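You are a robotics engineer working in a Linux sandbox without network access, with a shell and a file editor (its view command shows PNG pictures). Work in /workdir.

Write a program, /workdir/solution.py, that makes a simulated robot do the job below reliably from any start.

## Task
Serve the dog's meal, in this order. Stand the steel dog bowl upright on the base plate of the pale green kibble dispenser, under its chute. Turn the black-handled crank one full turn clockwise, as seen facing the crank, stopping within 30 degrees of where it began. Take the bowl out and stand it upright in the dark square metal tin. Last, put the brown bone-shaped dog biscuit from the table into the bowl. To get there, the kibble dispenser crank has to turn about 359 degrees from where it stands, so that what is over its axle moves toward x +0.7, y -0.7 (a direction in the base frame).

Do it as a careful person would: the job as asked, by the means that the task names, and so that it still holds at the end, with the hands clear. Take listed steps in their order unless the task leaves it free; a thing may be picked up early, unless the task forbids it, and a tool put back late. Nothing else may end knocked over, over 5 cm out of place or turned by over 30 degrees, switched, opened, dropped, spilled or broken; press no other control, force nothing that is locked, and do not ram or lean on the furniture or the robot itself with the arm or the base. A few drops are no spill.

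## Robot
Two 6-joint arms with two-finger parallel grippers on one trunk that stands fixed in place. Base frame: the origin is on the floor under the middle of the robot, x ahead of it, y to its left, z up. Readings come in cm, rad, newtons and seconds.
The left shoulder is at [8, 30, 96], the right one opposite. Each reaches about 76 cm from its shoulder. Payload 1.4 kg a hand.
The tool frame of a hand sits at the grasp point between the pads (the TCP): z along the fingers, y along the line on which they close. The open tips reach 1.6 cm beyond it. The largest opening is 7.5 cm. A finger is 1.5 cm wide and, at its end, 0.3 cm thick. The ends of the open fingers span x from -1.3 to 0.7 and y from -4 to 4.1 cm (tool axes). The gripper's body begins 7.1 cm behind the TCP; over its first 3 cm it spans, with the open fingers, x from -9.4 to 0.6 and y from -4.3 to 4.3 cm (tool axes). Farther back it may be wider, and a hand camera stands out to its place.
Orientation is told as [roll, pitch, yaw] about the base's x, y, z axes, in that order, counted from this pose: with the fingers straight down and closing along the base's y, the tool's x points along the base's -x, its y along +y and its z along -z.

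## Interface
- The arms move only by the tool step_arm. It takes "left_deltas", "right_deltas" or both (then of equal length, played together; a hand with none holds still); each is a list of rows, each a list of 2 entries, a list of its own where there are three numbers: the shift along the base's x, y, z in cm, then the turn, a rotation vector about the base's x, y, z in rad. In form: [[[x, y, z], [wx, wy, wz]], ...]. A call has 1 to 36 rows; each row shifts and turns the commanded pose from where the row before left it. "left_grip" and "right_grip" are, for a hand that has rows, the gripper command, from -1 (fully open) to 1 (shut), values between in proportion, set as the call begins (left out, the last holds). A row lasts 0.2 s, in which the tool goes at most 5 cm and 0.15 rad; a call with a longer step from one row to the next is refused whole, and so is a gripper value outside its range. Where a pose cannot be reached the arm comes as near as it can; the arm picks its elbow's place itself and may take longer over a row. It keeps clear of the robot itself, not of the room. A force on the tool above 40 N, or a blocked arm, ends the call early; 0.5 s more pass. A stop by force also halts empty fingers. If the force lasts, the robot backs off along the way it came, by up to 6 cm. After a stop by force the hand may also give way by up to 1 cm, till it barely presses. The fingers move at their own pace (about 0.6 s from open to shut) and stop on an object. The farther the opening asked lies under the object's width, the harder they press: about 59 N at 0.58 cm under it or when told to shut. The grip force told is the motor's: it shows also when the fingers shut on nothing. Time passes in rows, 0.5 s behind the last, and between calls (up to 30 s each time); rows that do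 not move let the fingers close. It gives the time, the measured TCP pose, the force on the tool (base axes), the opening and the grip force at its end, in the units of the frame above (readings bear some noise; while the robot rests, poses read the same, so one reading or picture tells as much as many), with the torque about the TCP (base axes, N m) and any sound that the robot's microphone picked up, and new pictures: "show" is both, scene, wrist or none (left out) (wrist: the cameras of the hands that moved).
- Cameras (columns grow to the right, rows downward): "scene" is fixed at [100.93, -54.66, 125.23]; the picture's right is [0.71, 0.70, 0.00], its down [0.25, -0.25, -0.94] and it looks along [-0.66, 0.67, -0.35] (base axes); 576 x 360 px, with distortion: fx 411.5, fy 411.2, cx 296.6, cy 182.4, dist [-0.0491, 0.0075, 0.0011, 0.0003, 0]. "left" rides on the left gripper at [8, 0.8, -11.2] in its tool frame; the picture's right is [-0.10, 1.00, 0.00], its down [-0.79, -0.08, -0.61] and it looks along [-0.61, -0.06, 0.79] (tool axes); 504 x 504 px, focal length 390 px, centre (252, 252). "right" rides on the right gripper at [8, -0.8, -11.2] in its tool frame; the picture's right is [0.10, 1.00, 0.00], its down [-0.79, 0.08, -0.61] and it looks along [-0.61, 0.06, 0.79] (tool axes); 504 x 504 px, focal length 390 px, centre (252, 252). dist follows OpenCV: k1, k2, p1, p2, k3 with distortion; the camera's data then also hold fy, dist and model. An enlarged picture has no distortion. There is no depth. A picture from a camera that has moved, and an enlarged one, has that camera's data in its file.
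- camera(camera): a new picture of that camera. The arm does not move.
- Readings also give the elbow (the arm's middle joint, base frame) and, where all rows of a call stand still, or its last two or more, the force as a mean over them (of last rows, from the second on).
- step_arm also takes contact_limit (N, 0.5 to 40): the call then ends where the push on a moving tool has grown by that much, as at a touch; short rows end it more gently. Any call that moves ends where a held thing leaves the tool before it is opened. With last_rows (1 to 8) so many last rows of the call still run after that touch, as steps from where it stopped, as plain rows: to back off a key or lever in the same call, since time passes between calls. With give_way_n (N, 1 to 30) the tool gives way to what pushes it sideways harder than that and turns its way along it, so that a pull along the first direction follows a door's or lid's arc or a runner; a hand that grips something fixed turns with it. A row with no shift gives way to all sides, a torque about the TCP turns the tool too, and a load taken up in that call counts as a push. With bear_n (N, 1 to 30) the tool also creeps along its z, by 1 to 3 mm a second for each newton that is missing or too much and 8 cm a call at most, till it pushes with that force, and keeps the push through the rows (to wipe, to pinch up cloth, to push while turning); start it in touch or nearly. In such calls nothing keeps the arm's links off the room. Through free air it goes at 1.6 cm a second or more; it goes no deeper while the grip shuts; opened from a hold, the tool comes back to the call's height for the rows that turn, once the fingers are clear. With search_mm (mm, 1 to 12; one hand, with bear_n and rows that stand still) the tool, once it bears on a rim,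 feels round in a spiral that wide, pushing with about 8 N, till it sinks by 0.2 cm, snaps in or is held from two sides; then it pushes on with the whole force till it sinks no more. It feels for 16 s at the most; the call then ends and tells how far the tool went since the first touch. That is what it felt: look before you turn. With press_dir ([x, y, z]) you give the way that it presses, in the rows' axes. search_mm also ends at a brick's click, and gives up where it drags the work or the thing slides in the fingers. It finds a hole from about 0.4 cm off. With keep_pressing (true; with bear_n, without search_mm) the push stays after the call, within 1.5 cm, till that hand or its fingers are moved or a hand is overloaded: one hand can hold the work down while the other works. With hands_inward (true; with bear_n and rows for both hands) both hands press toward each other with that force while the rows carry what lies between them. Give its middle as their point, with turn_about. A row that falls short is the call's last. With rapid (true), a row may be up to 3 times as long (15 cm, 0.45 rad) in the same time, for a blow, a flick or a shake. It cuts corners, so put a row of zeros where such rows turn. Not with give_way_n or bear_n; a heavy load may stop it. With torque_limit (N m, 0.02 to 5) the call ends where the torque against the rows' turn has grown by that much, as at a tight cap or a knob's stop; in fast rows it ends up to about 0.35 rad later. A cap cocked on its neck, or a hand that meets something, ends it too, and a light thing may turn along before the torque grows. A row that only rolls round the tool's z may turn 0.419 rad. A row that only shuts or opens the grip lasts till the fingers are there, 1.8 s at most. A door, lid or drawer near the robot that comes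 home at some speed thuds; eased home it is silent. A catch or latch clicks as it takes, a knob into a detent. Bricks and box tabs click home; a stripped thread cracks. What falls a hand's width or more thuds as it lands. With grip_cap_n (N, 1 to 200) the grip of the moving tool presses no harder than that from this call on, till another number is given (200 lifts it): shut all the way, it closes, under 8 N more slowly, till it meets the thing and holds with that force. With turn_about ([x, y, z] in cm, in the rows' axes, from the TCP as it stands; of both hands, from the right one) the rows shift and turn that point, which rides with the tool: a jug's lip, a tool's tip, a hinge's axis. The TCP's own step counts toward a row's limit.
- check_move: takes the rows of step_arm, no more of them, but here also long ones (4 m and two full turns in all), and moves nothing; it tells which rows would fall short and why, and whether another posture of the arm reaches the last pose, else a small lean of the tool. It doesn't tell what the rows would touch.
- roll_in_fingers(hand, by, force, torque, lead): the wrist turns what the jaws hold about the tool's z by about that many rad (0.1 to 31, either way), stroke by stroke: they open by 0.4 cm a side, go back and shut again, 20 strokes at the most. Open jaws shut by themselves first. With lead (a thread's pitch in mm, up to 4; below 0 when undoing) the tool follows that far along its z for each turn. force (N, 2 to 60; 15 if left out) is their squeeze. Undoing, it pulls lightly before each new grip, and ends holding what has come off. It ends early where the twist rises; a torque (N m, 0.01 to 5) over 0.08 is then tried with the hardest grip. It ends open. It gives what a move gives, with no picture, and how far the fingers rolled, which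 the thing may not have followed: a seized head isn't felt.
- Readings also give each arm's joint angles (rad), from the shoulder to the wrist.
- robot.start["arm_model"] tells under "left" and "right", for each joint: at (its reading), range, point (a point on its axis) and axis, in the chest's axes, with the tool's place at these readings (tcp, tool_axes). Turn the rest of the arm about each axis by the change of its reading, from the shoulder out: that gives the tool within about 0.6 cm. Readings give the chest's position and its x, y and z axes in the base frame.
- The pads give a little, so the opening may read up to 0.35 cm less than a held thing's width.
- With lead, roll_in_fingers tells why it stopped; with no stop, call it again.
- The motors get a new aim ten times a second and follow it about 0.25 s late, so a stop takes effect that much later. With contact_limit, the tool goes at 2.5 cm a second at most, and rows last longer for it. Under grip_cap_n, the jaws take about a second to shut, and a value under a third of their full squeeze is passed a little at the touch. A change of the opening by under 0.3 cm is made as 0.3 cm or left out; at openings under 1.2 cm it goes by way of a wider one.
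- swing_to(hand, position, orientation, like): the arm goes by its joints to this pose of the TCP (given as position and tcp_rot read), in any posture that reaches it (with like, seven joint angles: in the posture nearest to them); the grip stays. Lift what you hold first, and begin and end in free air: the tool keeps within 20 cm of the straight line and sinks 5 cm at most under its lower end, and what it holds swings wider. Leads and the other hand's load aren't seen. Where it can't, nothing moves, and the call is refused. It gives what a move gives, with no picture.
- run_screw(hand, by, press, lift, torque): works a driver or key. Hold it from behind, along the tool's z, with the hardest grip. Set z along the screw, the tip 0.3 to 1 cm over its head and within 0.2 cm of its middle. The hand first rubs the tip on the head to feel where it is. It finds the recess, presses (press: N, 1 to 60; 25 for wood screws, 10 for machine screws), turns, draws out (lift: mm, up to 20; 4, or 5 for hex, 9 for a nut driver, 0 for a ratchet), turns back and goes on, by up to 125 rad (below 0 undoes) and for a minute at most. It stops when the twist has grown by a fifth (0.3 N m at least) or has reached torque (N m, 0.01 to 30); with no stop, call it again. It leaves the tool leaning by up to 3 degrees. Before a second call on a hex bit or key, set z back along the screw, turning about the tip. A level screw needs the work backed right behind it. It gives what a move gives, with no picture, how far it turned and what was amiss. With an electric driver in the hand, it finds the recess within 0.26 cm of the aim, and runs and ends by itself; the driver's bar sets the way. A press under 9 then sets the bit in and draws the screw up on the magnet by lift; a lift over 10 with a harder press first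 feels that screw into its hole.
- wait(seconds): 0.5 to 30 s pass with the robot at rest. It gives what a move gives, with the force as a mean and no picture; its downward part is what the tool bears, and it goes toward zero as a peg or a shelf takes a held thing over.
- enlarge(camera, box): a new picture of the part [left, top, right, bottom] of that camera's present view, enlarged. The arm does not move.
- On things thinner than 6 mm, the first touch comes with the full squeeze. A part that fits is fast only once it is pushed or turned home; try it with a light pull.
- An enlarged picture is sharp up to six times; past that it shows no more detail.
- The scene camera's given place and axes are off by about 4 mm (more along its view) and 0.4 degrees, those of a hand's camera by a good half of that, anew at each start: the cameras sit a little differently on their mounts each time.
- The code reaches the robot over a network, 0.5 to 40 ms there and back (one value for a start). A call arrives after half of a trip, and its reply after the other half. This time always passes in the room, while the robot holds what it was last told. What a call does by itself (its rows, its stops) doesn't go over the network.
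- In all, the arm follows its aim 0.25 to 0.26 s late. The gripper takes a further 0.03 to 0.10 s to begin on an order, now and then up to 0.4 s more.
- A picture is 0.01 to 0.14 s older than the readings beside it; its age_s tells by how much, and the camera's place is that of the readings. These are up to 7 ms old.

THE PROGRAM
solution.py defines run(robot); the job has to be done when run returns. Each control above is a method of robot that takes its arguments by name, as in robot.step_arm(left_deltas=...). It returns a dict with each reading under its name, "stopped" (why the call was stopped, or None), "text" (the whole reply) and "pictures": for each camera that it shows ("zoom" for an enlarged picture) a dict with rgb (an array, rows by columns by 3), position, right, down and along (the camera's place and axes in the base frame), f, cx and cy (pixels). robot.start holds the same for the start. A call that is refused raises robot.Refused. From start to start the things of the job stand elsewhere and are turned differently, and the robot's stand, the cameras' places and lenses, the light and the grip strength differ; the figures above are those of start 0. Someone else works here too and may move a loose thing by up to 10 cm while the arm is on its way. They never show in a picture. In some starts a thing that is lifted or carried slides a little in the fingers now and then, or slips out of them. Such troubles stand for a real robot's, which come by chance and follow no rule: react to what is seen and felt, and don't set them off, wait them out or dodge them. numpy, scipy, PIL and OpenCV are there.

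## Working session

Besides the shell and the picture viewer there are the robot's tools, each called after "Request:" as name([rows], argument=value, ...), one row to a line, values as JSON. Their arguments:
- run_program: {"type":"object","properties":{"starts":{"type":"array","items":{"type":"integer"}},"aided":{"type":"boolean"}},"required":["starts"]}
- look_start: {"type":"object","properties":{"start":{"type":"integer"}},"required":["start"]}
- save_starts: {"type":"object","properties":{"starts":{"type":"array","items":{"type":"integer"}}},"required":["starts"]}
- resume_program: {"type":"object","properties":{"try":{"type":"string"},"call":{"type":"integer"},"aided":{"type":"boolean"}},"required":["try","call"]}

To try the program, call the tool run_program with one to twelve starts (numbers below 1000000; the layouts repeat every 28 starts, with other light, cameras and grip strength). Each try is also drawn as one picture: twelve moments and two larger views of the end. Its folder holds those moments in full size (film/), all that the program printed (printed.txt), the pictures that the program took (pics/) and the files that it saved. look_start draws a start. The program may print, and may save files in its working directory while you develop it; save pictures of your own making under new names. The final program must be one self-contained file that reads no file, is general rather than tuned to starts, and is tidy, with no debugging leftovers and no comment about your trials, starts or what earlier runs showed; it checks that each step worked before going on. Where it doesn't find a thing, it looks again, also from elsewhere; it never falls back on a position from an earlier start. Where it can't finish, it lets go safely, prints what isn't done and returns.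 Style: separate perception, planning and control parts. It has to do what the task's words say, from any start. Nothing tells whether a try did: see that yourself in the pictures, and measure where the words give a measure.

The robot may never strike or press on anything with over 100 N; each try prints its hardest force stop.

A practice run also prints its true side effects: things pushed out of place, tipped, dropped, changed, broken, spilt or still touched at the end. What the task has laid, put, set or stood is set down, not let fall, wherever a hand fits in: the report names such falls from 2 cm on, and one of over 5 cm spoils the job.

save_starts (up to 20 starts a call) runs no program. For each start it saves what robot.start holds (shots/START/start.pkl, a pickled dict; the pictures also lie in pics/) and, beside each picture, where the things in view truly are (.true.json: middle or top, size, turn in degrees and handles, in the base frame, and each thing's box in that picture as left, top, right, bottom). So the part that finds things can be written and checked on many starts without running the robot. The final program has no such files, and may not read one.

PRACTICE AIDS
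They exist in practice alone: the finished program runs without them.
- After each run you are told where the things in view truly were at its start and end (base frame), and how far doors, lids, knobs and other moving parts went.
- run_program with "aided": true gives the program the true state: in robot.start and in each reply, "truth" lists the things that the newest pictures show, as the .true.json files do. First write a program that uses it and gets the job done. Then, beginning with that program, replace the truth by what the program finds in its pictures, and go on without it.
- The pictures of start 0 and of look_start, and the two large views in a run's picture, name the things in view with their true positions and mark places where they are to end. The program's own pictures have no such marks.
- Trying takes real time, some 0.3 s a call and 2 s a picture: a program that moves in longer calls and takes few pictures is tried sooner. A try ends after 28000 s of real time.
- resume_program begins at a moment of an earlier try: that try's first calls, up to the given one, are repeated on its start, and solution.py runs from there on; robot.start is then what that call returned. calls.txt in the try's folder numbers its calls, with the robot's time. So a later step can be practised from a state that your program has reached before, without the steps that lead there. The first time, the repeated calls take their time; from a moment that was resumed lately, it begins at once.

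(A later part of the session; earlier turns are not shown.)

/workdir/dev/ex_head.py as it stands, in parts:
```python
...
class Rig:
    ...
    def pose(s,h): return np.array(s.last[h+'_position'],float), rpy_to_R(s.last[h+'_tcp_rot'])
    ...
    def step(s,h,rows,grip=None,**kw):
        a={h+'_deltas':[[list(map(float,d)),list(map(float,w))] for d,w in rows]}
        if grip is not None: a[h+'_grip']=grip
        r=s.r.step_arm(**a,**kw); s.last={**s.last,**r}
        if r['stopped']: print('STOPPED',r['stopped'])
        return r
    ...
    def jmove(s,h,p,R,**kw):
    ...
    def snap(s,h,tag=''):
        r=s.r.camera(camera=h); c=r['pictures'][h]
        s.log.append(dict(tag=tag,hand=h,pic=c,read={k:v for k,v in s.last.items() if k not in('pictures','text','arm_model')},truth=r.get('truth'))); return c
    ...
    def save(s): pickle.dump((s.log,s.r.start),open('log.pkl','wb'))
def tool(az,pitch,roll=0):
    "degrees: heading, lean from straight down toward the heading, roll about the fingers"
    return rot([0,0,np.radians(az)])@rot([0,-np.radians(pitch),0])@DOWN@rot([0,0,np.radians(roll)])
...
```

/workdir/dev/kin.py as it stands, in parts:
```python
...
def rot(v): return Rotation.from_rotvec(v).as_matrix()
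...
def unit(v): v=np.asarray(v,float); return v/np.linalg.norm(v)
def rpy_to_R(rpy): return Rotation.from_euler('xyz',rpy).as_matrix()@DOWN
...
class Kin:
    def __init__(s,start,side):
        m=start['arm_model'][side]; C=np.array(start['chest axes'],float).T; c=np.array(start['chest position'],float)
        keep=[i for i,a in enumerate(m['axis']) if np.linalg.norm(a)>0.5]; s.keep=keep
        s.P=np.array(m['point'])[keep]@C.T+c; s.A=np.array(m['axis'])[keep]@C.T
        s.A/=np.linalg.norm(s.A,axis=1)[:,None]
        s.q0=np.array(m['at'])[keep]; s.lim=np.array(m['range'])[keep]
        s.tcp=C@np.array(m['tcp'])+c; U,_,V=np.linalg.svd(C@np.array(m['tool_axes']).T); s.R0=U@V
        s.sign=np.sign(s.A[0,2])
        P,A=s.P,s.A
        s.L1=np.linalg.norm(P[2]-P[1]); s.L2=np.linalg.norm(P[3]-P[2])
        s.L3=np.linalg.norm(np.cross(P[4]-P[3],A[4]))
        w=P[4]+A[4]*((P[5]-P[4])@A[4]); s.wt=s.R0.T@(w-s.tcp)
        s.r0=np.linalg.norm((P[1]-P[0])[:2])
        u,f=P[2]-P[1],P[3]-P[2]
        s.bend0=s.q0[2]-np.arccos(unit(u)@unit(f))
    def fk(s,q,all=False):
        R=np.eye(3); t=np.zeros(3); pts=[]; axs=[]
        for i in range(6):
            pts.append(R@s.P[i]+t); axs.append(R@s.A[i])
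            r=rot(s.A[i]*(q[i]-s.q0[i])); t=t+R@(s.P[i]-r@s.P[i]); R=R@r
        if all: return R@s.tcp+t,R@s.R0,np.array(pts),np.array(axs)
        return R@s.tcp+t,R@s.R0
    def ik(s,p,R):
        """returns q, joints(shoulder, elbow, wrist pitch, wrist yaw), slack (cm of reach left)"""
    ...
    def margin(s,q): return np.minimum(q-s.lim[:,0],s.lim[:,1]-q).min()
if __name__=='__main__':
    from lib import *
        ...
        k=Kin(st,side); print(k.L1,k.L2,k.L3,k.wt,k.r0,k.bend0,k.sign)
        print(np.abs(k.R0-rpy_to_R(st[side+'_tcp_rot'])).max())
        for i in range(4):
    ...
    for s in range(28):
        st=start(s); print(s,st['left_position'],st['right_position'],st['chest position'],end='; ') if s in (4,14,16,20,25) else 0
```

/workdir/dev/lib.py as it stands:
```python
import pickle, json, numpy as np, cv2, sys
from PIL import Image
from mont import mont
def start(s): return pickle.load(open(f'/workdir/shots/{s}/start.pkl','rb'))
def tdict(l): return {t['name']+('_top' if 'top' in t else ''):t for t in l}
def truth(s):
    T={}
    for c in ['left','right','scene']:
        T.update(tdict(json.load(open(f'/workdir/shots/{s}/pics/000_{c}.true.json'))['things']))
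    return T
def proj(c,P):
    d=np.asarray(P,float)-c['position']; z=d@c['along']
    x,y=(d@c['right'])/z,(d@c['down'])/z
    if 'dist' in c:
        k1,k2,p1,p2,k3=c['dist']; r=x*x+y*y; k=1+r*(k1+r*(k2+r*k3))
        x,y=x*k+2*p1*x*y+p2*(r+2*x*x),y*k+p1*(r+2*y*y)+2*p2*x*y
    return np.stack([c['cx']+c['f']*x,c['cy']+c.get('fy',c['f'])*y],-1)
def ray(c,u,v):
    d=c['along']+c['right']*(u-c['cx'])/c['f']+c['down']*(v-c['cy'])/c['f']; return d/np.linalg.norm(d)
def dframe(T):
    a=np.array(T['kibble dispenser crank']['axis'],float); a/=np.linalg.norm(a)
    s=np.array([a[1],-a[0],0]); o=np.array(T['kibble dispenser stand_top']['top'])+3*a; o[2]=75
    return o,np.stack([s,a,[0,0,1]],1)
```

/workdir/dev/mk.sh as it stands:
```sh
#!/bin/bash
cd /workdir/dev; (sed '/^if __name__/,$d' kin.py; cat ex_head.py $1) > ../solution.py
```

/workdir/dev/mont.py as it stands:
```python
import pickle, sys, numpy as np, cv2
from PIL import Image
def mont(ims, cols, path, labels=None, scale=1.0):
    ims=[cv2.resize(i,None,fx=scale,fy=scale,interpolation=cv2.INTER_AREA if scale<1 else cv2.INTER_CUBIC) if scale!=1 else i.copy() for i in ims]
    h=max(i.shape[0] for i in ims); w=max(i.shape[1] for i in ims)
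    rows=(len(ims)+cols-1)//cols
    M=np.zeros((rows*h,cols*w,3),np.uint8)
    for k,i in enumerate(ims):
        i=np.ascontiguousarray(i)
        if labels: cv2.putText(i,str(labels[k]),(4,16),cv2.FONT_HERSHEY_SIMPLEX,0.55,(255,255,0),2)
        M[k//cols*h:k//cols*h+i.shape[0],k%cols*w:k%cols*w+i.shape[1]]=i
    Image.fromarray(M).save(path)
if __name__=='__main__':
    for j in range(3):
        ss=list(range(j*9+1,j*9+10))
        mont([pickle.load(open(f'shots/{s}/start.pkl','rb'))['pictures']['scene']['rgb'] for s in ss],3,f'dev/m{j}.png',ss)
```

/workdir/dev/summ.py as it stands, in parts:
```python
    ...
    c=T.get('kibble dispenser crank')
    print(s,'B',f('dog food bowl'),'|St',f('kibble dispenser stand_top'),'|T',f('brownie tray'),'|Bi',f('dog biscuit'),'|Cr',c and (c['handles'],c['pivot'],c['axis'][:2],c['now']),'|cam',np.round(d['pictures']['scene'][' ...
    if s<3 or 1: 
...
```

View /workdir/dev/a.png

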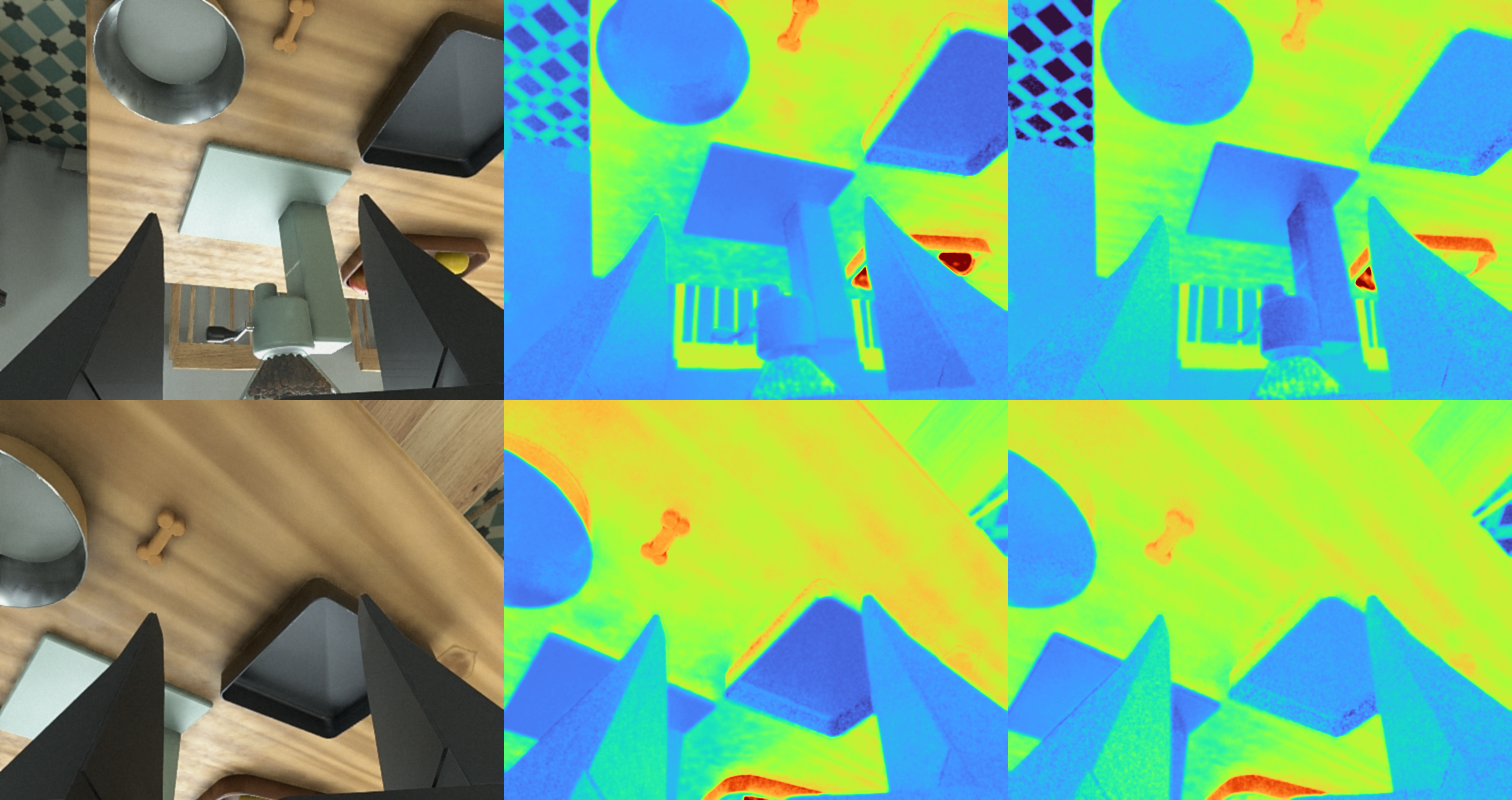

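```bash
cd /workdir/dev; cat > vis.py <<'E'
import numpy as np, cv2
from kin import *
TABLE=75.0
def ring(r,z,c=(0,0),n=32):
    a=np.linspace(0,2*np.pi,n,endpoint=False); return np.c_[c[0]+r*np.cos(a),c[1]+r*np.sin(a),np.full(n,float(z))]
def rect(hx,hy,z,c=(0,0),r=0.0):
    pts=[]
    for k,(sx,sy) in enumerate([(1,1),(-1,1),(-1,-1),(1,-1)]):
        for a in (np.linspace(0,np.pi/2,4) if r else [0]):
            pts.append((c[0]+sx*(hx-r)+r*np.cos(a+k*np.pi/2),c[1]+sy*(hy-r)+r*np.sin(a+k*np.pi/2),z))
    return np.array(pts,float)
class Solid:
    def __init__(s,lo,hi):
        s.lo,s.hi=lo,hi; s.mid=(lo.mean(0)+hi.mean(0))/2
        n=np.cross(np.roll(lo,-1,0)-lo,hi-lo); up=np.cross(lo[1]-lo[0],lo[2]-lo[1])
        n=np.vstack([n,-up,up]); on=np.vstack([lo,lo[0],hi[0]])
        n*=np.sign(((on-s.mid)*n).sum(1))[:,None]; s.n=n/np.linalg.norm(n,axis=1)[:,None]; s.d=(s.n*on).sum(1)
    def moved(s,R,t): return Solid(s.lo@R.T+t,s.hi@R.T+t)
    def dist(s,P): return (P@s.n.T-s.d).max(-1)
    def hit(s,eye,dirs):
        den=dirs@s.n.T; t=(s.d-s.n@eye)/np.where(np.abs(den)<1e-9,1e-9,den)
        a=np.where(den<0,t,-np.inf).max(-1); b=np.where(den>=0,t,np.inf).min(-1)
        return np.where((a<b)&(a>0),a,np.inf)
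    def outline(s,eye):
        f=s.n@eye>s.d; side=f[:-2]; up=side!=np.roll(side,1)
        A=np.vstack([s.lo[side!=f[-2]],s.hi[side!=f[-1]],s.lo[up]])
        B=np.vstack([np.roll(s.lo,-1,0)[side!=f[-2]],np.roll(s.hi,-1,0)[side!=f[-1]],s.hi[up]])
        return samples(A,B,s.mid)
    def rim(s,eye): return samples(s.hi,np.roll(s.hi,-1,0),s.hi.mean(0))
def samples(A,B,mid,step=0.6):
    k=np.maximum(1,np.round(np.linalg.norm(B-A,axis=1)/step)).astype(int); i=np.repeat(np.arange(len(A)),k)
    f=(np.arange(k.sum())-np.repeat(np.cumsum(k)-k,k)+0.5)/k[i]
    T=(B-A)[i]; return np.stack([A[i]+T*f[:,None],T/np.linalg.norm(T,axis=1)[:,None],np.broadcast_to(mid,T.shape)],1)
class View:
    def __init__(s,pic,free=None):
        s.f,s.cx,s.cy=pic['f'],pic['cx'],pic['cy']; rgb=np.ascontiguousarray(pic['rgb'])
        if 'dist' in pic:
            K=np.array([[s.f,0,s.cx],[0,pic['fy'],s.cy],[0,0,1]]); K2=K.copy(); K2[1,1]=s.f
            rgb=cv2.undistort(rgb,K,np.array(pic['dist']),None,K2)
        s.rgb=rgb; s.eye=np.array(pic['position'],float); U,_,V=np.linalg.svd(np.stack([pic['right'],pic['down'],pic['along']],1)); s.R=U@V
        g=np.log(cv2.GaussianBlur(rgb.astype(np.float32),(0,0),0.7)+8); s.log=g
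        s.red=g[...,0]-0.7*g[...,1]-0.3*g[...,2]; s.lum=g.mean(2)
        s.free=np.ones(rgb.shape[:2],np.float32) if free is None else free
    def project(s,P):
        c=(P-s.eye)@s.R; z=np.maximum(c[...,2:],0.1); return c[...,:2]/z*s.f+(s.cx-0.5,s.cy-0.5)
    def rays(s,uv):
        uv=np.asarray(uv,float); d=np.concatenate([(uv-(s.cx-0.5,s.cy-0.5))/s.f,np.ones(uv.shape[:-1]+(1,))],-1)@s.R.T
        return d/np.linalg.norm(d,axis=-1,keepdims=True)
def at(img,uv):
    sh=uv.shape[:-1]; m=np.clip(uv.reshape(-1,sh[-1],2),-100,5000).astype(np.float32)
    return cv2.remap(img,m,None,cv2.INTER_LINEAR,borderMode=cv2.BORDER_CONSTANT,borderValue=0).reshape(sh+img.shape[2:])
def finger_mask(hand):
    m=np.ones((504,504),np.float32)
    dl=(18,0) if hand=='left' else (0,18)
    cv2.fillPoly(m,[np.array([(-10,345),(140,176+dl[0]),(162,180+dl[0]),(168,360),(338,360),(340,180+dl[1]),(362,176+dl[1]),(514,345),(514,514),(-10,514)],np.int32)],0)
    return m
def edges(v,S,reach,img,sign=1):
    uv=v.project(S[:,0]); t=v.project(S[:,0]+0.05*S[:,1])-uv; t/=np.linalg.norm(t,axis=1)[:,None]+1e-9
    n=np.c_[t[:,1],-t[:,0]]; n*=np.sign(((uv-v.project(S[:,2]))*n).sum(1))[:,None]
    o=np.arange(-reach-2,reach+3.0); g=uv[:,None]+o[None,:,None]*n[:,None]
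    p=sum(at(img,g+k*t[:,None]) for k in (-1.5,0,1.5))/3; ok=at(v.free,g)>0.99
    d=sign*(p[:,2:]-p[:,:-2])*(ok[:,2:]&ok[:,:-2])
    i=np.argmax(d[:,1:-1]*np.exp(-0.5*(o[2:-2]/reach)**2),1)+1; r=np.arange(len(S))
    a,b,c=d[r,i-1],d[r,i],d[r,i+1]; off=o[i+1]+np.clip(0.5*(a-c)/np.minimum(a-2*b+c,-1e-6),-0.5,0.5)
    good=(b>=a)&(b>=c)&ok[:,reach+2]&ok[r,np.minimum(i+3,len(o)-1)]&ok[r,np.maximum(i-1,0)]
    return uv+off[:,None]*n,n,b*good,ok[:,reach+2]
def unhidden(S,eye,solids):
    d=S[:,0]-eye; L=np.linalg.norm(d,axis=1); k=np.ones(len(S),bool)
    for b in solids: k&=b.hit(eye,d/L[:,None])>L-0.5
    return S[k]
BOWL=Solid(ring(6.2,0,n=64),ring(7.5,5.6,n=64))
TIN=Solid(rect(10,10,0,r=1.5),rect(10,10,4,r=1.5))
PLATE=Solid(rect(12,12,0.1),rect(12,12,1.1))
COLUMN=Solid(rect(3.5,3.25,1.2,(0,8.75)),rect(3.5,3.25,26,(0,8.75)))
HOUSING=Solid(ring(4.3,19,(0,2)),ring(4.3,26.5,(0,2)))
CHUTE=Solid(ring(1.8,16.6,n=16),ring(1.8,19,n=16))
def Rz(deg): return rot([0,0,np.radians(deg)])
def draw(v,Ss,im=None):
    im=v.rgb.copy() if im is None else im
    for S in Ss:
        for u in v.project(S[:,0]):
            if abs(u).max()<2000: cv2.circle(im,(int(u[0]*16),int(u[1]*16)),12,(255,0,255),-1,cv2.LINE_AA,4)
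    return im
E
cat > cal1.py <<'E'
from lib import *; from vis import *
from scipy.optimize import least_squares
def world(T):
    o,D=dframe(T); b=T['dog food bowl']; t=T['brownie tray']
    return dict(bowl=BOWL.moved(np.eye(3),np.array(b['centre'])-[0,0,2.8]),tin=TIN.moved(Rz(t['yaw']),np.array(t['centre'])-[0,0,2]),
      plate=PLATE.moved(D,o),col=COLUMN.moved(D,o),hous=HOUSING.moved(D,o),chute=CHUTE.moved(D,o))
def cont(W,eye):
    out=[]
    for k,b in W.items():
        S=b.rim(eye) if k in('bowl','tin') else b.outline(eye)
        out.append(unhidden(S,eye,[c for j,c in W.items() if j!=k]))
    return np.concatenate(out)
def fitcam(v,W,tcp,sp=3.0):
    e0,R0=v.eye.copy(),v.R.copy()
    def setx(x): r=rot(x[3:]); v.eye=tcp+x[:3]+r@(e0-tcp); v.R=r@R0
    x=np.zeros(6)
    for reach in (40,30,20,12,8,5,3,3):
        S=cont(W,v.eye); S=S[(S[:,0]-v.eye)@v.R[:,2]>3]; q,n,w,seen=edges(v,S,reach,v.red); k=w>0.05
        S,q,n=S[k],q[k],n[k]
        def res(x): setx(x); return np.r_[((v.project(S[:,0])-q)*n).sum(1)/(reach/4),x[:3]/sp*(3 if reach>10 else 1),x[3:]/0.2]
        r=least_squares(res,x,loss='cauchy'); x=r.x; setx(x)
    C=np.linalg.inv(r.jac.T@r.jac)
    return x,np.sqrt(np.diag(C)),len(S),np.median(np.abs(r.fun[:-6]))*0.75
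if __name__=='__main__':
    L,st=pickle.load(open(sys.argv[1]+'/log.pkl','rb')); T=tdict(st['truth']); W=world(T); ims=[]
    np.set_printoptions(precision=2,suppress=True,linewidth=200)
    for i,l in enumerate([l for l in L if l['tag']!='zoom']):
        h=l['hand']; v=View(l['pic'],finger_mask(h)); tcp=np.array(l['read'][h+'_position']); Rt=rpy_to_R(l['read'][h+'_tcp_rot'])
        x,sd,n,med=fitcam(v,W,tcp)
        print(i,h,'dp',x[:3],'rot base',np.degrees(x[3:]),'tool',np.degrees(Rt.T@x[3:]),'sd',round(sd[:3].max(),2),round(np.degrees(sd[3:].max()),2),n,round(med,2))
        ims.append(draw(v,[cont(W,v.eye)])[:400])
    mont([ims[i] for i in (0,1,3,7,10,11)],3,'a.png')
E
python3 cal1.py ../runs/006_start12
```

```text
0 left dp [0.47 0.17 0.4 ] rot base [ 1.45  2.31 -0.99] tool [-0.57  2.67  0.99] sd 0.08 0.14 86 0.2
1 left dp [-0.17 -0.07 -0.09] rot base [ 2.22  0.88 -0.49] tool [-1.43  1.58  1.18] sd 0.08 0.09 266 0.69
2 left dp [ 0.15  0.12 -0.21] rot base [ 2.08  0.91 -0.84] tool [-1.37  1.56  1.24] sd 0.05 0.08 193 0.28
3 left dp [-0.59  0.07 -0.21] rot base [ 2.19  0.66 -0.54] tool [-1.43  1.36  1.27] sd 0.08 0.14 157 0.21
4 left dp [-0.56  0.18 -0.4 ] rot base [ 1.99  1.14 -0.03] tool [-0.92  1.87  0.96] sd 0.06 0.1 154 0.23
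5 left dp [-0.49 -0.2   0.88] rot base [3.41 2.64 0.52] tool [-1.44  3.84  1.44] sd 0.1 0.19 112 0.19
6 left dp [-0.29  0.26 -0.57] rot base [0.99 0.93 0.12] tool [0.74 1.15 0.04] sd 0.09 0.17 94 0.28
7 left dp [ 0.42 -0.61 -0.94] rot base [ 2.7   0.97 -0.8 ] tool [-2.55 -0.76  1.34] sd 0.08 0.15 120 0.23
8 left dp [-0.05 -0.29 -0.28] rot base [ 0.76  1.08 -0.91] tool [-0.59  1.08  1.03] sd 0.07 0.15 130 0.15
9 right dp [-0.98 -0.29  0.14] rot base [-0.27 -0.36  0.1 ] tool [ 0.33 -0.31 -0.1 ] sd 2.25 2.92 20 0.05
10 right dp [-0.7  -0.97  0.72] rot base [-0.91 -0.01  1.21] tool [ 0.37  0.38 -1.42] sd 0.15 0.17 181 0.38
11 right dp [-0.62 -0.35 -0.02] rot base [-1.42 -0.72  0.59] tool [ 0.69  0.23 -1.53] sd 0.12 0.15 209 0.18
12 right dp [-1.08 -0.52 -1.92] rot base [ 0.26 -1.31 -0.63] tool [ 0.84 -1.11 -0.48] sd 0.26 0.32 94 0.25
13 right dp [-0.11  7.32 -0.16] rot base [-12.37 -14.88 -16.02] tool [ 15.9   -1.78 -19.37] sd 0.27 0.94 9 0.06
14 right dp [ 0.63  1.22 -0.35] rot base [-1.62 -0.56 -0.72] tool [ 0.76 -0.72 -1.53] sd 0.26 0.42 62 0.15
15 right dp [-0.77 -0.54  0.14] rot base [-0.8  -1.13 -1.16] tool [ 0.24  1.18 -1.35] sd 0.08 0.09 173 0.11
16 right dp [-0.9  -0.53 -0.12] rot base [-1.3  -0.72  0.53] tool [ 0.68  0.02 -1.42] sd 0.08 0.1 236 0.18
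```

View /workdir/dev/a.png

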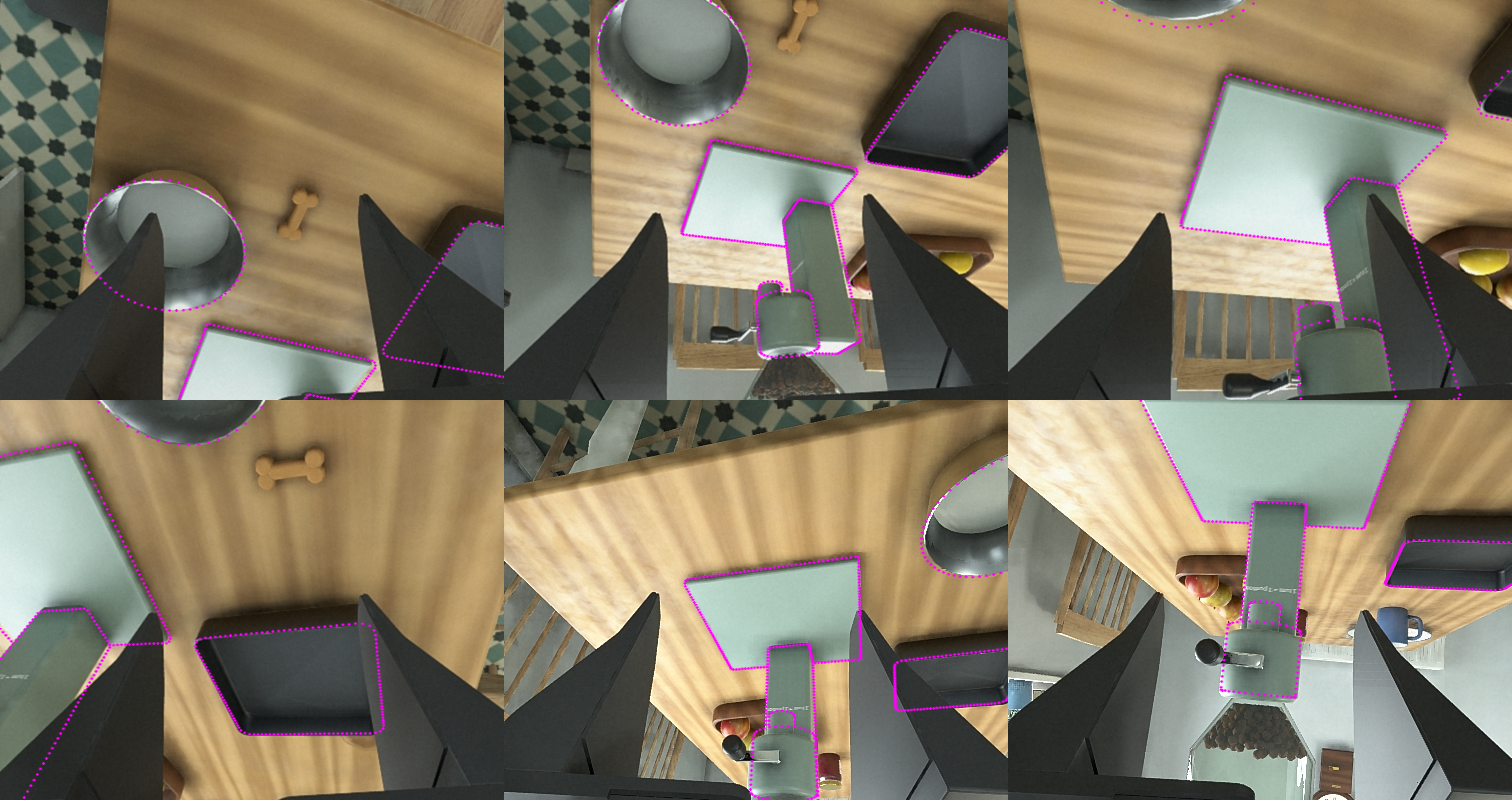

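```bash
cd /workdir/dev; cat > ex2.py <<'E'
def aim(k,P,dist,az,el,roll,uv=(252,130)):
    "tool pose whose camera sees P at uv from that side"
    R=tool(az,0,0); cam=np.array([8,0,-11.2]); 
    d=unit(np.array([-0.61,0,0.79])+np.array([-0.79,0,-0.61])*(uv[1]-252)/390)
    lean=np.degrees(np.arctan2(-d[0],d[2])); R=tool(az,el-lean); look=R@d; R=rot(look*np.radians(roll))@R
    return P-look*dist-R@cam,R
def run(robot):
    g=Rig(robot); T=tdict(robot.start['truth']); o,D=dframe(T); rng=np.random.default_rng(1)
    bowl=np.array(T['dog food bowl']['centre']); tin=np.array(T['brownie tray']['centre']); plate=o+D@[0,-3,3]
    for h in ('left','right'):
        k=g.kin[h]; n=0; home=g.pose(h)
        for it in range(3000):
            w=rng.dirichlet([1,.7,1.5]) if h=='left' else rng.dirichlet([.4,.1,3]); P=w@np.array([bowl,tin,plate])
            if h=='right' and n>=6: P=o+D@[0,-2,rng.uniform(8,18)]
            base=k.P[0]; az=np.degrees(np.arctan2(*(P-base)[1::-1]))+rng.uniform(-25,25)
            p,R=aim(k,P,rng.uniform(24,45),az,rng.uniform(25,65) if n<6 or h=='left' else rng.uniform(60,100),rng.uniform(-50,50))
            q,J,sl=k.ik(p,R)
            if sl<1 or k.margin(q)<0.1 or p[2]<88 or p[0]<30 or (p+R@[8,0,-11])[2]<88 or (p+R@[8,0,-11])[0]<23: continue
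            q0=g.q(h); ok=True
            for f in np.linspace(0,1,12):
                pp,RR=k.fk(q0+(q-q0)*f); pts=pp+np.array([[0,0,0],[-9,0,-8],[8,0,-11],[-11,0,-17],[0,5,-8],[0,-5,-8]])@RR.T
                if np.linalg.norm((pts-o)[:,:2],axis=1).min()<(14 if f>0.3 else 9) or pts[:,2].min()<84 or (pts[:,1]*(1 if h=='left' else -1)).min()<-12: ok=False
            if not ok: continue
            g.jmove(h,p,R); g.step(h,[(np.zeros(3),np.zeros(3))]); g.snap(h); n+=1
            if n==12: break
        g.jmove(h,*home)
    g.save()
E
./mk.sh ex2.py
```

```text
(no output)
```

Request:
run_program(starts=[3,41,62], aided=true)

```text
start 3: the program ran to its end; ended at 70 s after 74 calls; force stops 0; side effects: none; picture: runs/007_start3/film.png
truly, at the start (base frame, cm): dog food bowl middle [43.1, -2.0, 77.8], turned -146.0 degrees; kibble dispenser stand top [72.1, -8.5, 76.2], turned -45.0 degrees; kibble dispenser crank middle [72.5, -12.9, 98.1], turned to 1.2 degrees (shut 0.0, open 360.0); brownie tray top [61.2, 16.8, 75.4], turned -39.0 degrees; dog biscuit middle [30.1, 5.4, 75.5], turned 74.0 degrees; brownie tray middle [61.2, 16.8, 77.0], turned -39.0 degrees
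truly, at the end (base frame, cm): dog food bowl middle [43.1, -2.0, 77.8], turned -146.0 degrees; kibble dispenser stand top [72.1, -8.5, 76.2], turned -45.0 degrees; kibble dispenser crank middle [72.5, -12.9, 98.1], turned to 1.2 degrees (shut 0.0, open 360.0); brownie tray top [61.2, 16.8, 75.4], turned -39.0 degrees; dog biscuit middle [30.1, 5.4, 75.5], turned 74.0 degrees; brownie tray middle [61.2, 16.8, 77.0], turned -39.0 degrees
truly, parts that move: kibble dispenser crank turns from 0 (shut) to 360 (open) degrees: 1.2 at the start, 1.2 to 1.2 on the way, 1.2 at the end

start 41: the program ran to its end; ended at 65 s after 74 calls; force stops 0; side effects: none; picture: runs/007_start41/film.png
truly, at the start (base frame, cm): dog food bowl middle [42.6, 3.6, 77.8], turned -159.0 degrees; kibble dispenser stand top [72.1, -1.4, 76.2], turned -45.0 degrees; kibble dispenser crank middle [72.5, -5.8, 98.1], turned to 1.2 degrees (shut 0.0, open 360.0); brownie tray top [65.0, 28.1, 75.4], turned -53.0 degrees; dog biscuit middle [27.3, 11.6, 75.5], turned 97.0 degrees; brownie tray middle [65.0, 28.1, 77.0], turned -53.0 degrees
truly, at the end (base frame, cm): dog food bowl middle [42.6, 3.6, 77.8], turned -159.0 degrees; kibble dispenser stand top [72.1, -1.4, 76.2], turned -45.0 degrees; kibble dispenser crank middle [72.5, -5.8, 98.1], turned to 1.2 degrees (shut 0.0, open 360.0); brownie tray top [65.0, 28.1, 75.4], turned -53.0 degrees; dog biscuit middle [27.3, 11.6, 75.5], turned 97.0 degrees; brownie tray middle [65.0, 28.1, 77.0], turned -53.0 degrees
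truly, parts that move: kibble dispenser crank turns from 0 (shut) to 360 (open) degrees: 1.2 at the start, 1.2 to 1.2 on the way, 1.2 at the end

start 62: the program ran to its end; ended at 70 s after 74 calls; force stops 0; side effects: none; picture: runs/007_start62/film.png
truly, at the start (base frame, cm): dog food bowl middle [41.1, 12.0, 77.8], turned -132.0 degrees; kibble dispenser stand top [61.5, 2.1, 76.2], turned -45.0 degrees; kibble dispenser crank middle [61.9, -2.3, 98.1], turned to 1.2 degrees (shut 0.0, open 360.0); brownie tray top [51.1, 30.5, 75.4], turned 49.0 degrees; dog biscuit middle [21.1, 16.8, 75.5], turned -74.0 degrees; brownie tray middle [51.1, 30.5, 77.0], turned 49.0 degrees; kibble dispenser middle [63.6, 4.2, 98.5], turned -45.0 degrees
truly, at the end (base frame, cm): dog food bowl middle [41.1, 12.0, 77.8], turned -132.0 degrees; kibble dispenser stand top [61.5, 2.1, 76.2], turned -45.0 degrees; kibble dispenser crank middle [61.9, -2.3, 98.1], turned to 1.2 degrees (shut 0.0, open 360.0); brownie tray top [51.1, 30.5, 75.4], turned 49.0 degrees; dog biscuit middle [21.1, 16.8, 75.5], turned -74.0 degrees; brownie tray middle [51.1, 30.5, 77.0], turned 49.0 degrees; kibble dispenser middle [63.6, 4.2, 98.5], turned -45.0 degrees
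truly, parts that move: kibble dispenser crank turns from 0 (shut) to 360 (open) degrees: 1.2 at the start, 1.2 to 1.2 on the way, 1.2 at the end
```

```bash
cd /workdir/dev; cat > cal2.py <<'E'
from cal1 import *
from scipy.sparse import lil_matrix
np.set_printoptions(precision=2,suppress=True,linewidth=200)
names=['bowl','tin','plate','col','hous','chute']; base=dict(bowl=BOWL,tin=TIN,plate=PLATE,col=COLUMN,hous=HOUSING,chute=CHUTE)
data=[]
for ri,run in enumerate(['007_start3','007_start41','007_start62','006_start12']):
    L,st=pickle.load(open(f'../runs/{run}/log.pkl','rb')); T=tdict(st['truth']); W=world(T); o,D=dframe(T)
    fr=dict(bowl=(np.eye(3),np.array(T['dog food bowl']['centre'])-[0,0,2.8]),tin=(Rz(T['brownie tray']['yaw']),np.array(T['brownie tray']['centre'])-[0,0,2]))
    for l in [l for l in L if l['tag']!='zoom']:
        h=l['hand']; v=View(l['pic'],finger_mask(h)); tcp=np.array(l['read'][h+'_position']); e0,R0=v.eye.copy(),v.R.copy()
        x,sd,n,med=fitcam(v,W,tcp)
        if n<100 or med>0.8 or np.abs(x[:3]).max()>2.5: print('drop',run,h,n,med,x[:3]); continue
        f=cv2.GaussianBlur(v.rgb.astype(np.float32),(0,0),0.6); v.lin=(f[...,0]-0.7*f[...,1]-0.3*f[...,2])/100; v.gl=f.mean(2)/100
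        data.append(dict(ri=ri,h=h,v=v,tcp=tcp,e0=e0,R0=R0,x=x,W=W,fr={k:fr.get(k,(D,o)) for k in names},l=l,st=st))
def deform(k,P,g):
    b=base[k]; m=b.mid; t=(P[:,2]-b.lo[0,2])/(b.hi[0,2]-b.lo[0,2]); half=b.hi.max(0)-m
    return P+np.c_[(P[:,0]-m[0])/half[0]*g[0],(P[:,1]-m[1])/half[1]*(g[0] if k not in('col',) else g[1])+g[2]*(k in('col','hous','chute')),g[3]*(1-t)+g[4]*t]
G=np.zeros(6*5+2+4*2*3); 
def setx(d,x): r=rot(x[3:]); d['v'].eye=d['tcp']+x[:3]+r@(d['e0']-d['tcp']); d['v'].R=r@d['R0']
def wp(d,k,P,G):
    R,t=d['fr'][k]; P=deform(k,P,G[names.index(k)*5:][:5])
    if k in('bowl','tin'):
        e=G[32+d['ri']*6+3*(k=='tin'):][:3]; P=P@rot([0,0,e[2]*0.1]).T+[e[0],e[1],0]
    return P@R.T+t
def lens(u,G): c=u-251.5; return 251.5+c*(1+G[30]*0.01+G[31]*0.01*(c**2).sum(1,keepdims=True)/390**2)
for it in range(3):
    for d in data:
        v=d['v']; d['obs']=[]
        for k,b in d['W'].items():
            S=b.rim(v.eye) if k in('bowl','tin') else b.outline(v.eye)
            S=unhidden(S,v.eye,[c for j,c in d['W'].items() if j!=k]); S=S[(S[:,0]-v.eye)@v.R[:,2]>3]
            if len(S)<3: continue
            R,t=d['fr'][k]; P=(S[:,0]-t)@R; S=S.copy(); S[:,0]=wp(d,k,P,G)
            q,n,w,_=edges(v,S,4,v.red); good=w>0.04
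            q1,_,w1,_=edges(v,S,4,v.lin); good&=np.linalg.norm(q1-q,axis=1)<2; q=q1
            if k in('col','hous','chute'):
                for sg in (1,-1):
                    q2,_,w2,_=edges(v,S,4,v.gl,sg); use=~good&(w2>0.12); q[use]=q2[use]; good|=use
            if good.any(): d['obs'].append((k,P[good],q[good],n[good]))
    def resd(d,x,G):
        setx(d,x); return np.concatenate([((lens(d['v'].project(wp(d,k,P,G)),G)-q)*n).sum(1)/0.6 for k,P,q,n in d['obs']]+[x[:3]/2,x[3:]/0.1])
    pri=np.full(len(G),0.5); pri[32:]=0.04; pri[30:32]=2; pri[[3,8]]=0.001; pri[13]=0.1
    for gn in range(4):
        H=np.diag(1/pri**2); b=-G/pri**2; keep=[]
        for d in data:
            r=resd(d,d['x'],G); w=1/np.sqrt(1+r**2); Jx=np.stack([(resd(d,d['x']+1e-5*e,G)-r)/1e-5 for e in np.eye(6)],1)*w[:,None]
            Jg=np.stack([(resd(d,d['x'],G+1e-4*e)-r)/1e-4 for e in np.eye(len(G))],1)*w[:,None]; r=r*w
            Hi=np.linalg.inv(Jx.T@Jx); B=Jx.T@Jg; H+=Jg.T@Jg-B.T@Hi@B; b+=-Jg.T@r+B.T@Hi@(Jx.T@r); keep.append((Hi,B,Jx.T@r)); d['C']=Hi
        dG=np.linalg.solve(H,b); G+=dG
        for d,(Hi,B,g) in zip(data,keep): d['x']=d['x']-Hi@(g+B@dG); setx(d,d['x'])
    print('med',np.median(np.abs(np.concatenate([resd(d,d['x'],G) for d in data])))*0.6)
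for i,k in enumerate(names): print(k,'dhx dhy y zlo zhi',G[i*5:i*5+5])
print('lens',G[30:32],G[32:])
pickle.dump([dict(ri=d['ri'],h=d['h'],x=d['x'],C=d['C'],read=d['l']['read'],st={k:v for k,v in d['st'].items() if k!='pictures'}) for d in data],open('poses.pkl','wb'))
E
time python3 cal2.py
```

```text
drop 007_start3 right 75 0.13038242613559345 [ 0.99  0.15 -1.6 ]
drop 007_start3 right 77 0.132447407840104 [-2.59  1.92  1.44]
drop 007_start41 left 83 0.28484148244657165 [ 0.25 -0.42 -0.01]
drop 007_start41 right 76 0.1894734727326084 [-3.62  0.06  3.23]
drop 007_start41 right 31 0.18684560003011175 [-0.27 -1.56  1.58]
drop 007_start62 left 93 0.19352529833984325 [-1.3   0.74  1.59]
drop 007_start62 right 99 0.08711365357705958 [ 0.74 -0.98 -1.57]
drop 006_start12 left 86 0.20024539689168763 [0.47 0.17 0.4 ]
drop 006_start12 left 94 0.2772359009687924 [-0.29  0.26 -0.57]
drop 006_start12 right 20 0.04896783247812681 [-0.98 -0.29  0.14]
drop 006_start12 right 94 0.25024475459642725 [-1.08 -0.52 -1.92]
drop 006_start12 right 9 0.06294178137324913 [-0.11  7.32 -0.16]
drop 006_start12 right 62 0.1496642491879131 [ 0.63  1.22 -0.35]
med 0.19132843376658504
med 0.1806695401347944
med 0.18184387031910143
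bowl dhx dhy y zlo zhi [-0.   0.   0.   0.  -0.2]
tin dhx dhy y zlo zhi [ 0.01  0.    0.    0.   -0.14]
plate dhx dhy y zlo zhi [-0.13  0.    0.    0.06 -0.11]
col dhx dhy y zlo zhi [-0.14 -0.09 -0.3  -0.25 -0.35]
hous dhx dhy y zlo zhi [ 0.09  0.   -0.07 -0.1  -0.07]
chute dhx dhy y zlo zhi [-0.03  0.   -0.03 -0.02  0.42]
lens [-0.03 -0.09] [-0.03 -0.05 -0.   -0.03 -0.1   0.    0.   -0.    0.    0.04 -0.02 -0.04 -0.05 -0.05 -0.   -0.02 -0.02  0.03 -0.04 -0.05 -0.    0.01 -0.02 -0.02]
real	0m40.915s
user	0m38.998s
sys	0m1.637s
```

```bash
cd /workdir/dev; cat > cal3.py <<'E'
from lib import *; from kin import *
np.set_printoptions(precision=2,suppress=True,linewidth=200)
D=pickle.load(open('poses.pkl','rb'))
def feats(k,q):
    p,R,P,A=k.fk(q,True); J=np.vstack([np.cross(A,p-P).T,A.T])
    ms=[(1.4,(P[1]+P[2])/2,1),(1.0,(P[2]+P[3])/2,2),(0.45,P[4],3),(0.4,p+R@[-4.4,0,-15],4),(0.6,p+R@[-4,0,-8],5)]
    tau=np.array([sum(m*9.8*A[i]@np.cross((c-P[i])/100,[0,0,-1]) for m,c,j in ms if j>=i) for i in range(6)])
    return J,tau,R
for ri in range(4):
  for h in ('left','right'):
    ds=[d for d in D if d['ri']==ri and d['h']==h]; k=Kin(ds[0]['st'],h)
    if len(ds)<6: continue
    X=np.array([d['x'] for d in ds]); F=[feats(k,np.array(d['read'][h+'_joint angles'])[k.keep]) for d in ds]
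    print(ri,h,len(ds),'mean dp',X[:,:3].mean(0),'sd',X[:,:3].std(0),'rot tool',np.degrees(np.mean([f[2].T@x[3:] for f,x in zip(F,X)],0)),'sd',np.degrees(np.std([f[2].T@x[3:] for f,x in zip(F,X)],0)))
    Wt=np.diag([1/.15]*3+[1/.005]*3)
    for name in ('joint','joint+tool','joint+tool+sag'):
        Ms=[]
        for J,tau,R in F:
            M=[J*0.02]
            if 'tool' in name: M.append(np.block([[R*0.25,0*R],[0*R,R*0.01]]))
            if 'sag' in name: M.append((J*tau*[0,.003,.003,.01,.01,.01])[:,1:])
            Ms.append(np.hstack(M))
        def fit(idx):
            A=np.vstack([Wt@Ms[i] for i in idx]+[np.eye(Ms[0].shape[1])]); b=np.concatenate([Wt@X[i] for i in idx]+[np.zeros(Ms[0].shape[1])]); return np.linalg.lstsq(A,b,rcond=None)[0]
        E=np.array([X[i]-Ms[i]@fit([j for j in range(len(ds)) if j!=i]) for i in range(len(ds))]); p=fit(range(len(ds)))
        print('    ',name,'LOO rms',np.sqrt((E[:,:3]**2).mean(0)),np.degrees(np.sqrt((E[:,3:]**2).mean(0))),'p',p if name!='joint+tool' else '')
E
python3 cal3.py
```

```text
0 left 12 mean dp [-0.71 -0.26  0.47] sd [0.09 0.22 0.12] rot tool [-0.1  -2.17 -0.14] sd [0.86 0.31 0.43]
     joint LOO rms [0.24 0.36 0.38] [0.25 0.35 0.26] p [ 0.5  -2.55  3.32 -2.67  0.1   0.74]
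     joint+tool LOO rms [0.17 0.29 0.19] [0.2  0.25 0.26] p 
     joint+tool+sag LOO rms [0.16 0.29 0.15] [0.25 0.25 0.26] p [ 0.34 -1.66  1.1  -1.93 -0.21  0.5   1.74 -0.74 -2.   -0.6  -1.06 -0.12  0.38  0.65 -0.3   0.65  0.03]
0 right 10 mean dp [ 0.06 -0.69 -1.29] sd [0.36 0.25 0.33] rot tool [-0.25  2.51 -4.63] sd [1.84 0.54 0.77]
     joint LOO rms [0.16 0.3  0.27] [0.23 0.14 0.17] p [-0.74  1.74 -1.3   2.29 -1.16 -4.16]
     joint+tool LOO rms [0.18 0.23 0.25] [0.21 0.19 0.18] p 
     joint+tool+sag LOO rms [0.14 0.23 0.16] [0.24 0.26 0.19] p [-0.77  1.72 -0.72  2.22 -1.26 -3.37  0.79 -0.23  1.18  0.23 -0.19 -1.64 -0.21 -0.9   0.88 -0.02  0.02]
1 left 11 mean dp [-0.56 -0.46  0.53] sd [0.14 0.14 0.22] rot tool [ 1.07 -1.89  1.01] sd [0.91 0.42 0.46]
     joint LOO rms [0.22 0.22 0.42] [0.22 0.34 0.19] p [ 0.43 -2.01  2.21 -1.88 -0.83 -0.47]
     joint+tool LOO rms [0.16 0.23 0.28] [0.24 0.26 0.24] p 
     joint+tool+sag LOO rms [0.14 0.22 0.2 ] [0.26 0.31 0.23] p [ 0.24 -2.03  1.13 -1.92 -0.74 -0.45  0.94 -0.95 -1.65  0.34 -0.59  0.39  0.61  0.51  0.18  0.32  0.05]
1 right 10 mean dp [-0.39 -0.48 -0.48] sd [0.13 0.24 0.31] rot tool [ 0.88  2.8  -5.18] sd [1.1  0.62 0.92]
     joint LOO rms [0.29 0.23 0.19] [0.19 0.25 0.19] p [ 0.48  0.82 -1.33  2.99  1.36 -4.2 ]
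     joint+tool LOO rms [0.15 0.18 0.2 ] [0.17 0.19 0.23] p 
     joint+tool+sag LOO rms [0.15 0.19 0.22] [0.15 0.15 0.23] p [ 0.57  0.53 -0.12  1.89  1.32 -3.35 -1.04 -0.88 -0.44  0.11  0.36 -1.52  0.08 -0.65  1.13  0.54 -0.03]
2 left 11 mean dp [-0.56 -0.23  0.73] sd [0.22 0.17 0.31] rot tool [ 2.71 -2.93 -3.52] sd [0.74 0.91 0.72]
     joint LOO rms [0.24 0.31 0.33] [0.17 0.15 0.18] p [-0.8  -3.28  3.32 -2.84 -2.5   2.47]
     joint+tool LOO rms [0.16 0.23 0.29] [0.18 0.15 0.21] p 
     joint+tool+sag LOO rms [0.15 0.23 0.19] [0.15 0.22 0.22] p [-0.73 -2.76  1.59 -2.68 -2.43  2.02  1.67 -0.03 -2.29  0.16 -1.01 -1.01  0.83  0.63  0.14  1.    0.06]
2 right 11 mean dp [ 0.52 -0.53 -1.37] sd [0.31 0.34 0.27] rot tool [-1.57  2.45 -4.46] sd [1.95 1.07 1.51]
     joint LOO rms [0.25 0.39 0.19] [0.22 0.25 0.34] p [-1.08  2.63 -2.19  2.78 -2.1  -4.95]
     joint+tool LOO rms [0.17 0.23 0.18] [0.24 0.29 0.36] p 
     joint+tool+sag LOO rms [0.15 0.22 0.16] [0.29 0.24 0.37] p [-1.18  1.45 -0.86  2.48 -2.17 -4.06 -1.07 -0.46  2.78  0.07 -0.29 -1.95 -0.   -0.6   1.31 -0.24  0.01]
3 left 7 mean dp [-0.02 -0.16 -0.54] sd [0.06 0.17 0.15] rot tool [-1.25  1.42  0.95] sd [0.31 0.6  0.13]
     joint LOO rms [0.12 0.2  0.13] [0.42 0.18 0.18] p [ 0.69  1.22 -0.76  0.96  1.2  -0.22]
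     joint+tool LOO rms [0.07 0.19 0.1 ] [0.34 0.29 0.15] p 
     joint+tool+sag LOO rms [0.08 0.19 0.1 ] [0.32 0.2  0.15] p [ 0.29  0.71 -0.36  0.78  0.89 -0.39  0.   -1.06  1.21 -0.42  0.39  0.38  0.01 -0.37  0.86 -0.03  0.  ]
```

```bash
cd /workdir/dev; cat > reach.py <<'E'
from lib import *; from vis import *
SL=np.arctan2(1.3,5.6)
def grasp(phi,tau,sg,depth=1.2):
    "tool pose in the bowl frame (origin at the foot)"
    r=np.array([np.cos(phi),np.sin(phi),0]); up=np.array([0,0,1.]); n=r*np.cos(SL)-up*np.sin(SL); dn=-up*np.cos(SL)-r*np.sin(SL)
    y=sg*n; R=np.stack([np.cross(y,dn),y,dn],1)@rot([0,tau,0])
    return r*7.45+up*5.6+dn*depth,R
def spheres(k,p,R,J,w=3.0,side=1):
    L=[]
    for sy in (1,-1):
        for x,z in [(-.3,1.),(-.5,-1),(-2,-2),(-.5,-3),(-3.5,-4),(-.5,-5.5),(-4,-6),(-8,-6.5)]:
            t=(0.3+(1.6-z)*0.37)*(1 if x>-1 else .5); L.append((x,sy*(w/2+t/2),z,max(t/2,.6)))
    L+=[(x,y,-8.6,1.7) for x in(-8,-4.4,-1) for y in(-3,0,3)]+[(-4.4,0,z,3.1) for z in(-12,-16.6)]+[(8.5,.8*side,-12,2.),(4,0,-12,.8)]
    L=np.array(L); P=p+L[:,:3]@R.T; link=unit(J[3]-J[2]); n=unit(np.cross([0,0,1],J[3]-k.P[0])); ax=np.cross(link,n)
    A=np.array([J[3]+ax*6.5,J[2],(J[1]+J[2])/2,J[1]*.25+J[2]*.75,J[1]])
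    return np.vstack([P,A]),np.r_[L[:,3],4.2,4.5,5,4,6]
HOP=[Solid(ring(3.3,26.5,(0,2),16),ring(7.5,33,(0,2),16)),Solid(ring(7.5,33,(0,2),16),ring(7.5,47,(0,2),16)),Solid(rect(3.5,3,22,(1.8,-5.3)),rect(3.5,3,24.4,(1.8,-5.3)))]
if __name__=='__main__':
  seen=set()
  for s in range(28):
    st=start(s); T=truth(s); o,D=dframe(T); t=T['brownie tray']
    obs=[b.moved(D,o) for b in [PLATE,COLUMN,HOUSING,CHUTE]+HOP]
    out=f'{s:2d} '
    for h in ('left','right'):
        k=Kin(st,h); out+=' | '+h[0]
        for name,P in [('bowl',np.array(T['dog food bowl']['centre'])-[0,0,2.8]),('plate',o+D@[0,-3.5,1.2]),('tin',np.array(t['top']))]:
            oks=[]
            for tau in range(-70,71,5):
                found=False
                for sg in (1,-1):
                    for phi in np.radians(np.arange(0,360,10)):
                        p,R=grasp(phi,np.radians(tau),sg); p=p+P; q,J,sl=k.ik(p,R)
                        if sl<1.2 or k.margin(q)<0.1: continue
                        C,r=spheres(k,p,R,J,side=-k.sign)
                        if min(min((b.dist(C)-r).min() for b in obs),(C[:,2]-r-75).min())>0.8: found=True;break
                    if found: break
                if found: oks.append(tau)
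            out+=f' {name} '+(f'{oks[0]:3d}:{oks[-1]:3d}' if oks else '   -   ')
    print(out,flush=True)
E
time python3 reach.py
```

```text
Traceback (most recent call last):
  File "/workdir/dev/reach.py", line 26, in <module>
    for name,P in [('bowl',np.array(T['dog food bowl']['centre'])-[0,0,2.8]),('plate',o+D@[0,-3.5,1.2]),('tin',np.array(t['top']))]:
                                                                                                                        ~^^^^^^^
KeyError: 'top'

real	0m0.745s
user	0m0.732s
sys	0m0.095s
```

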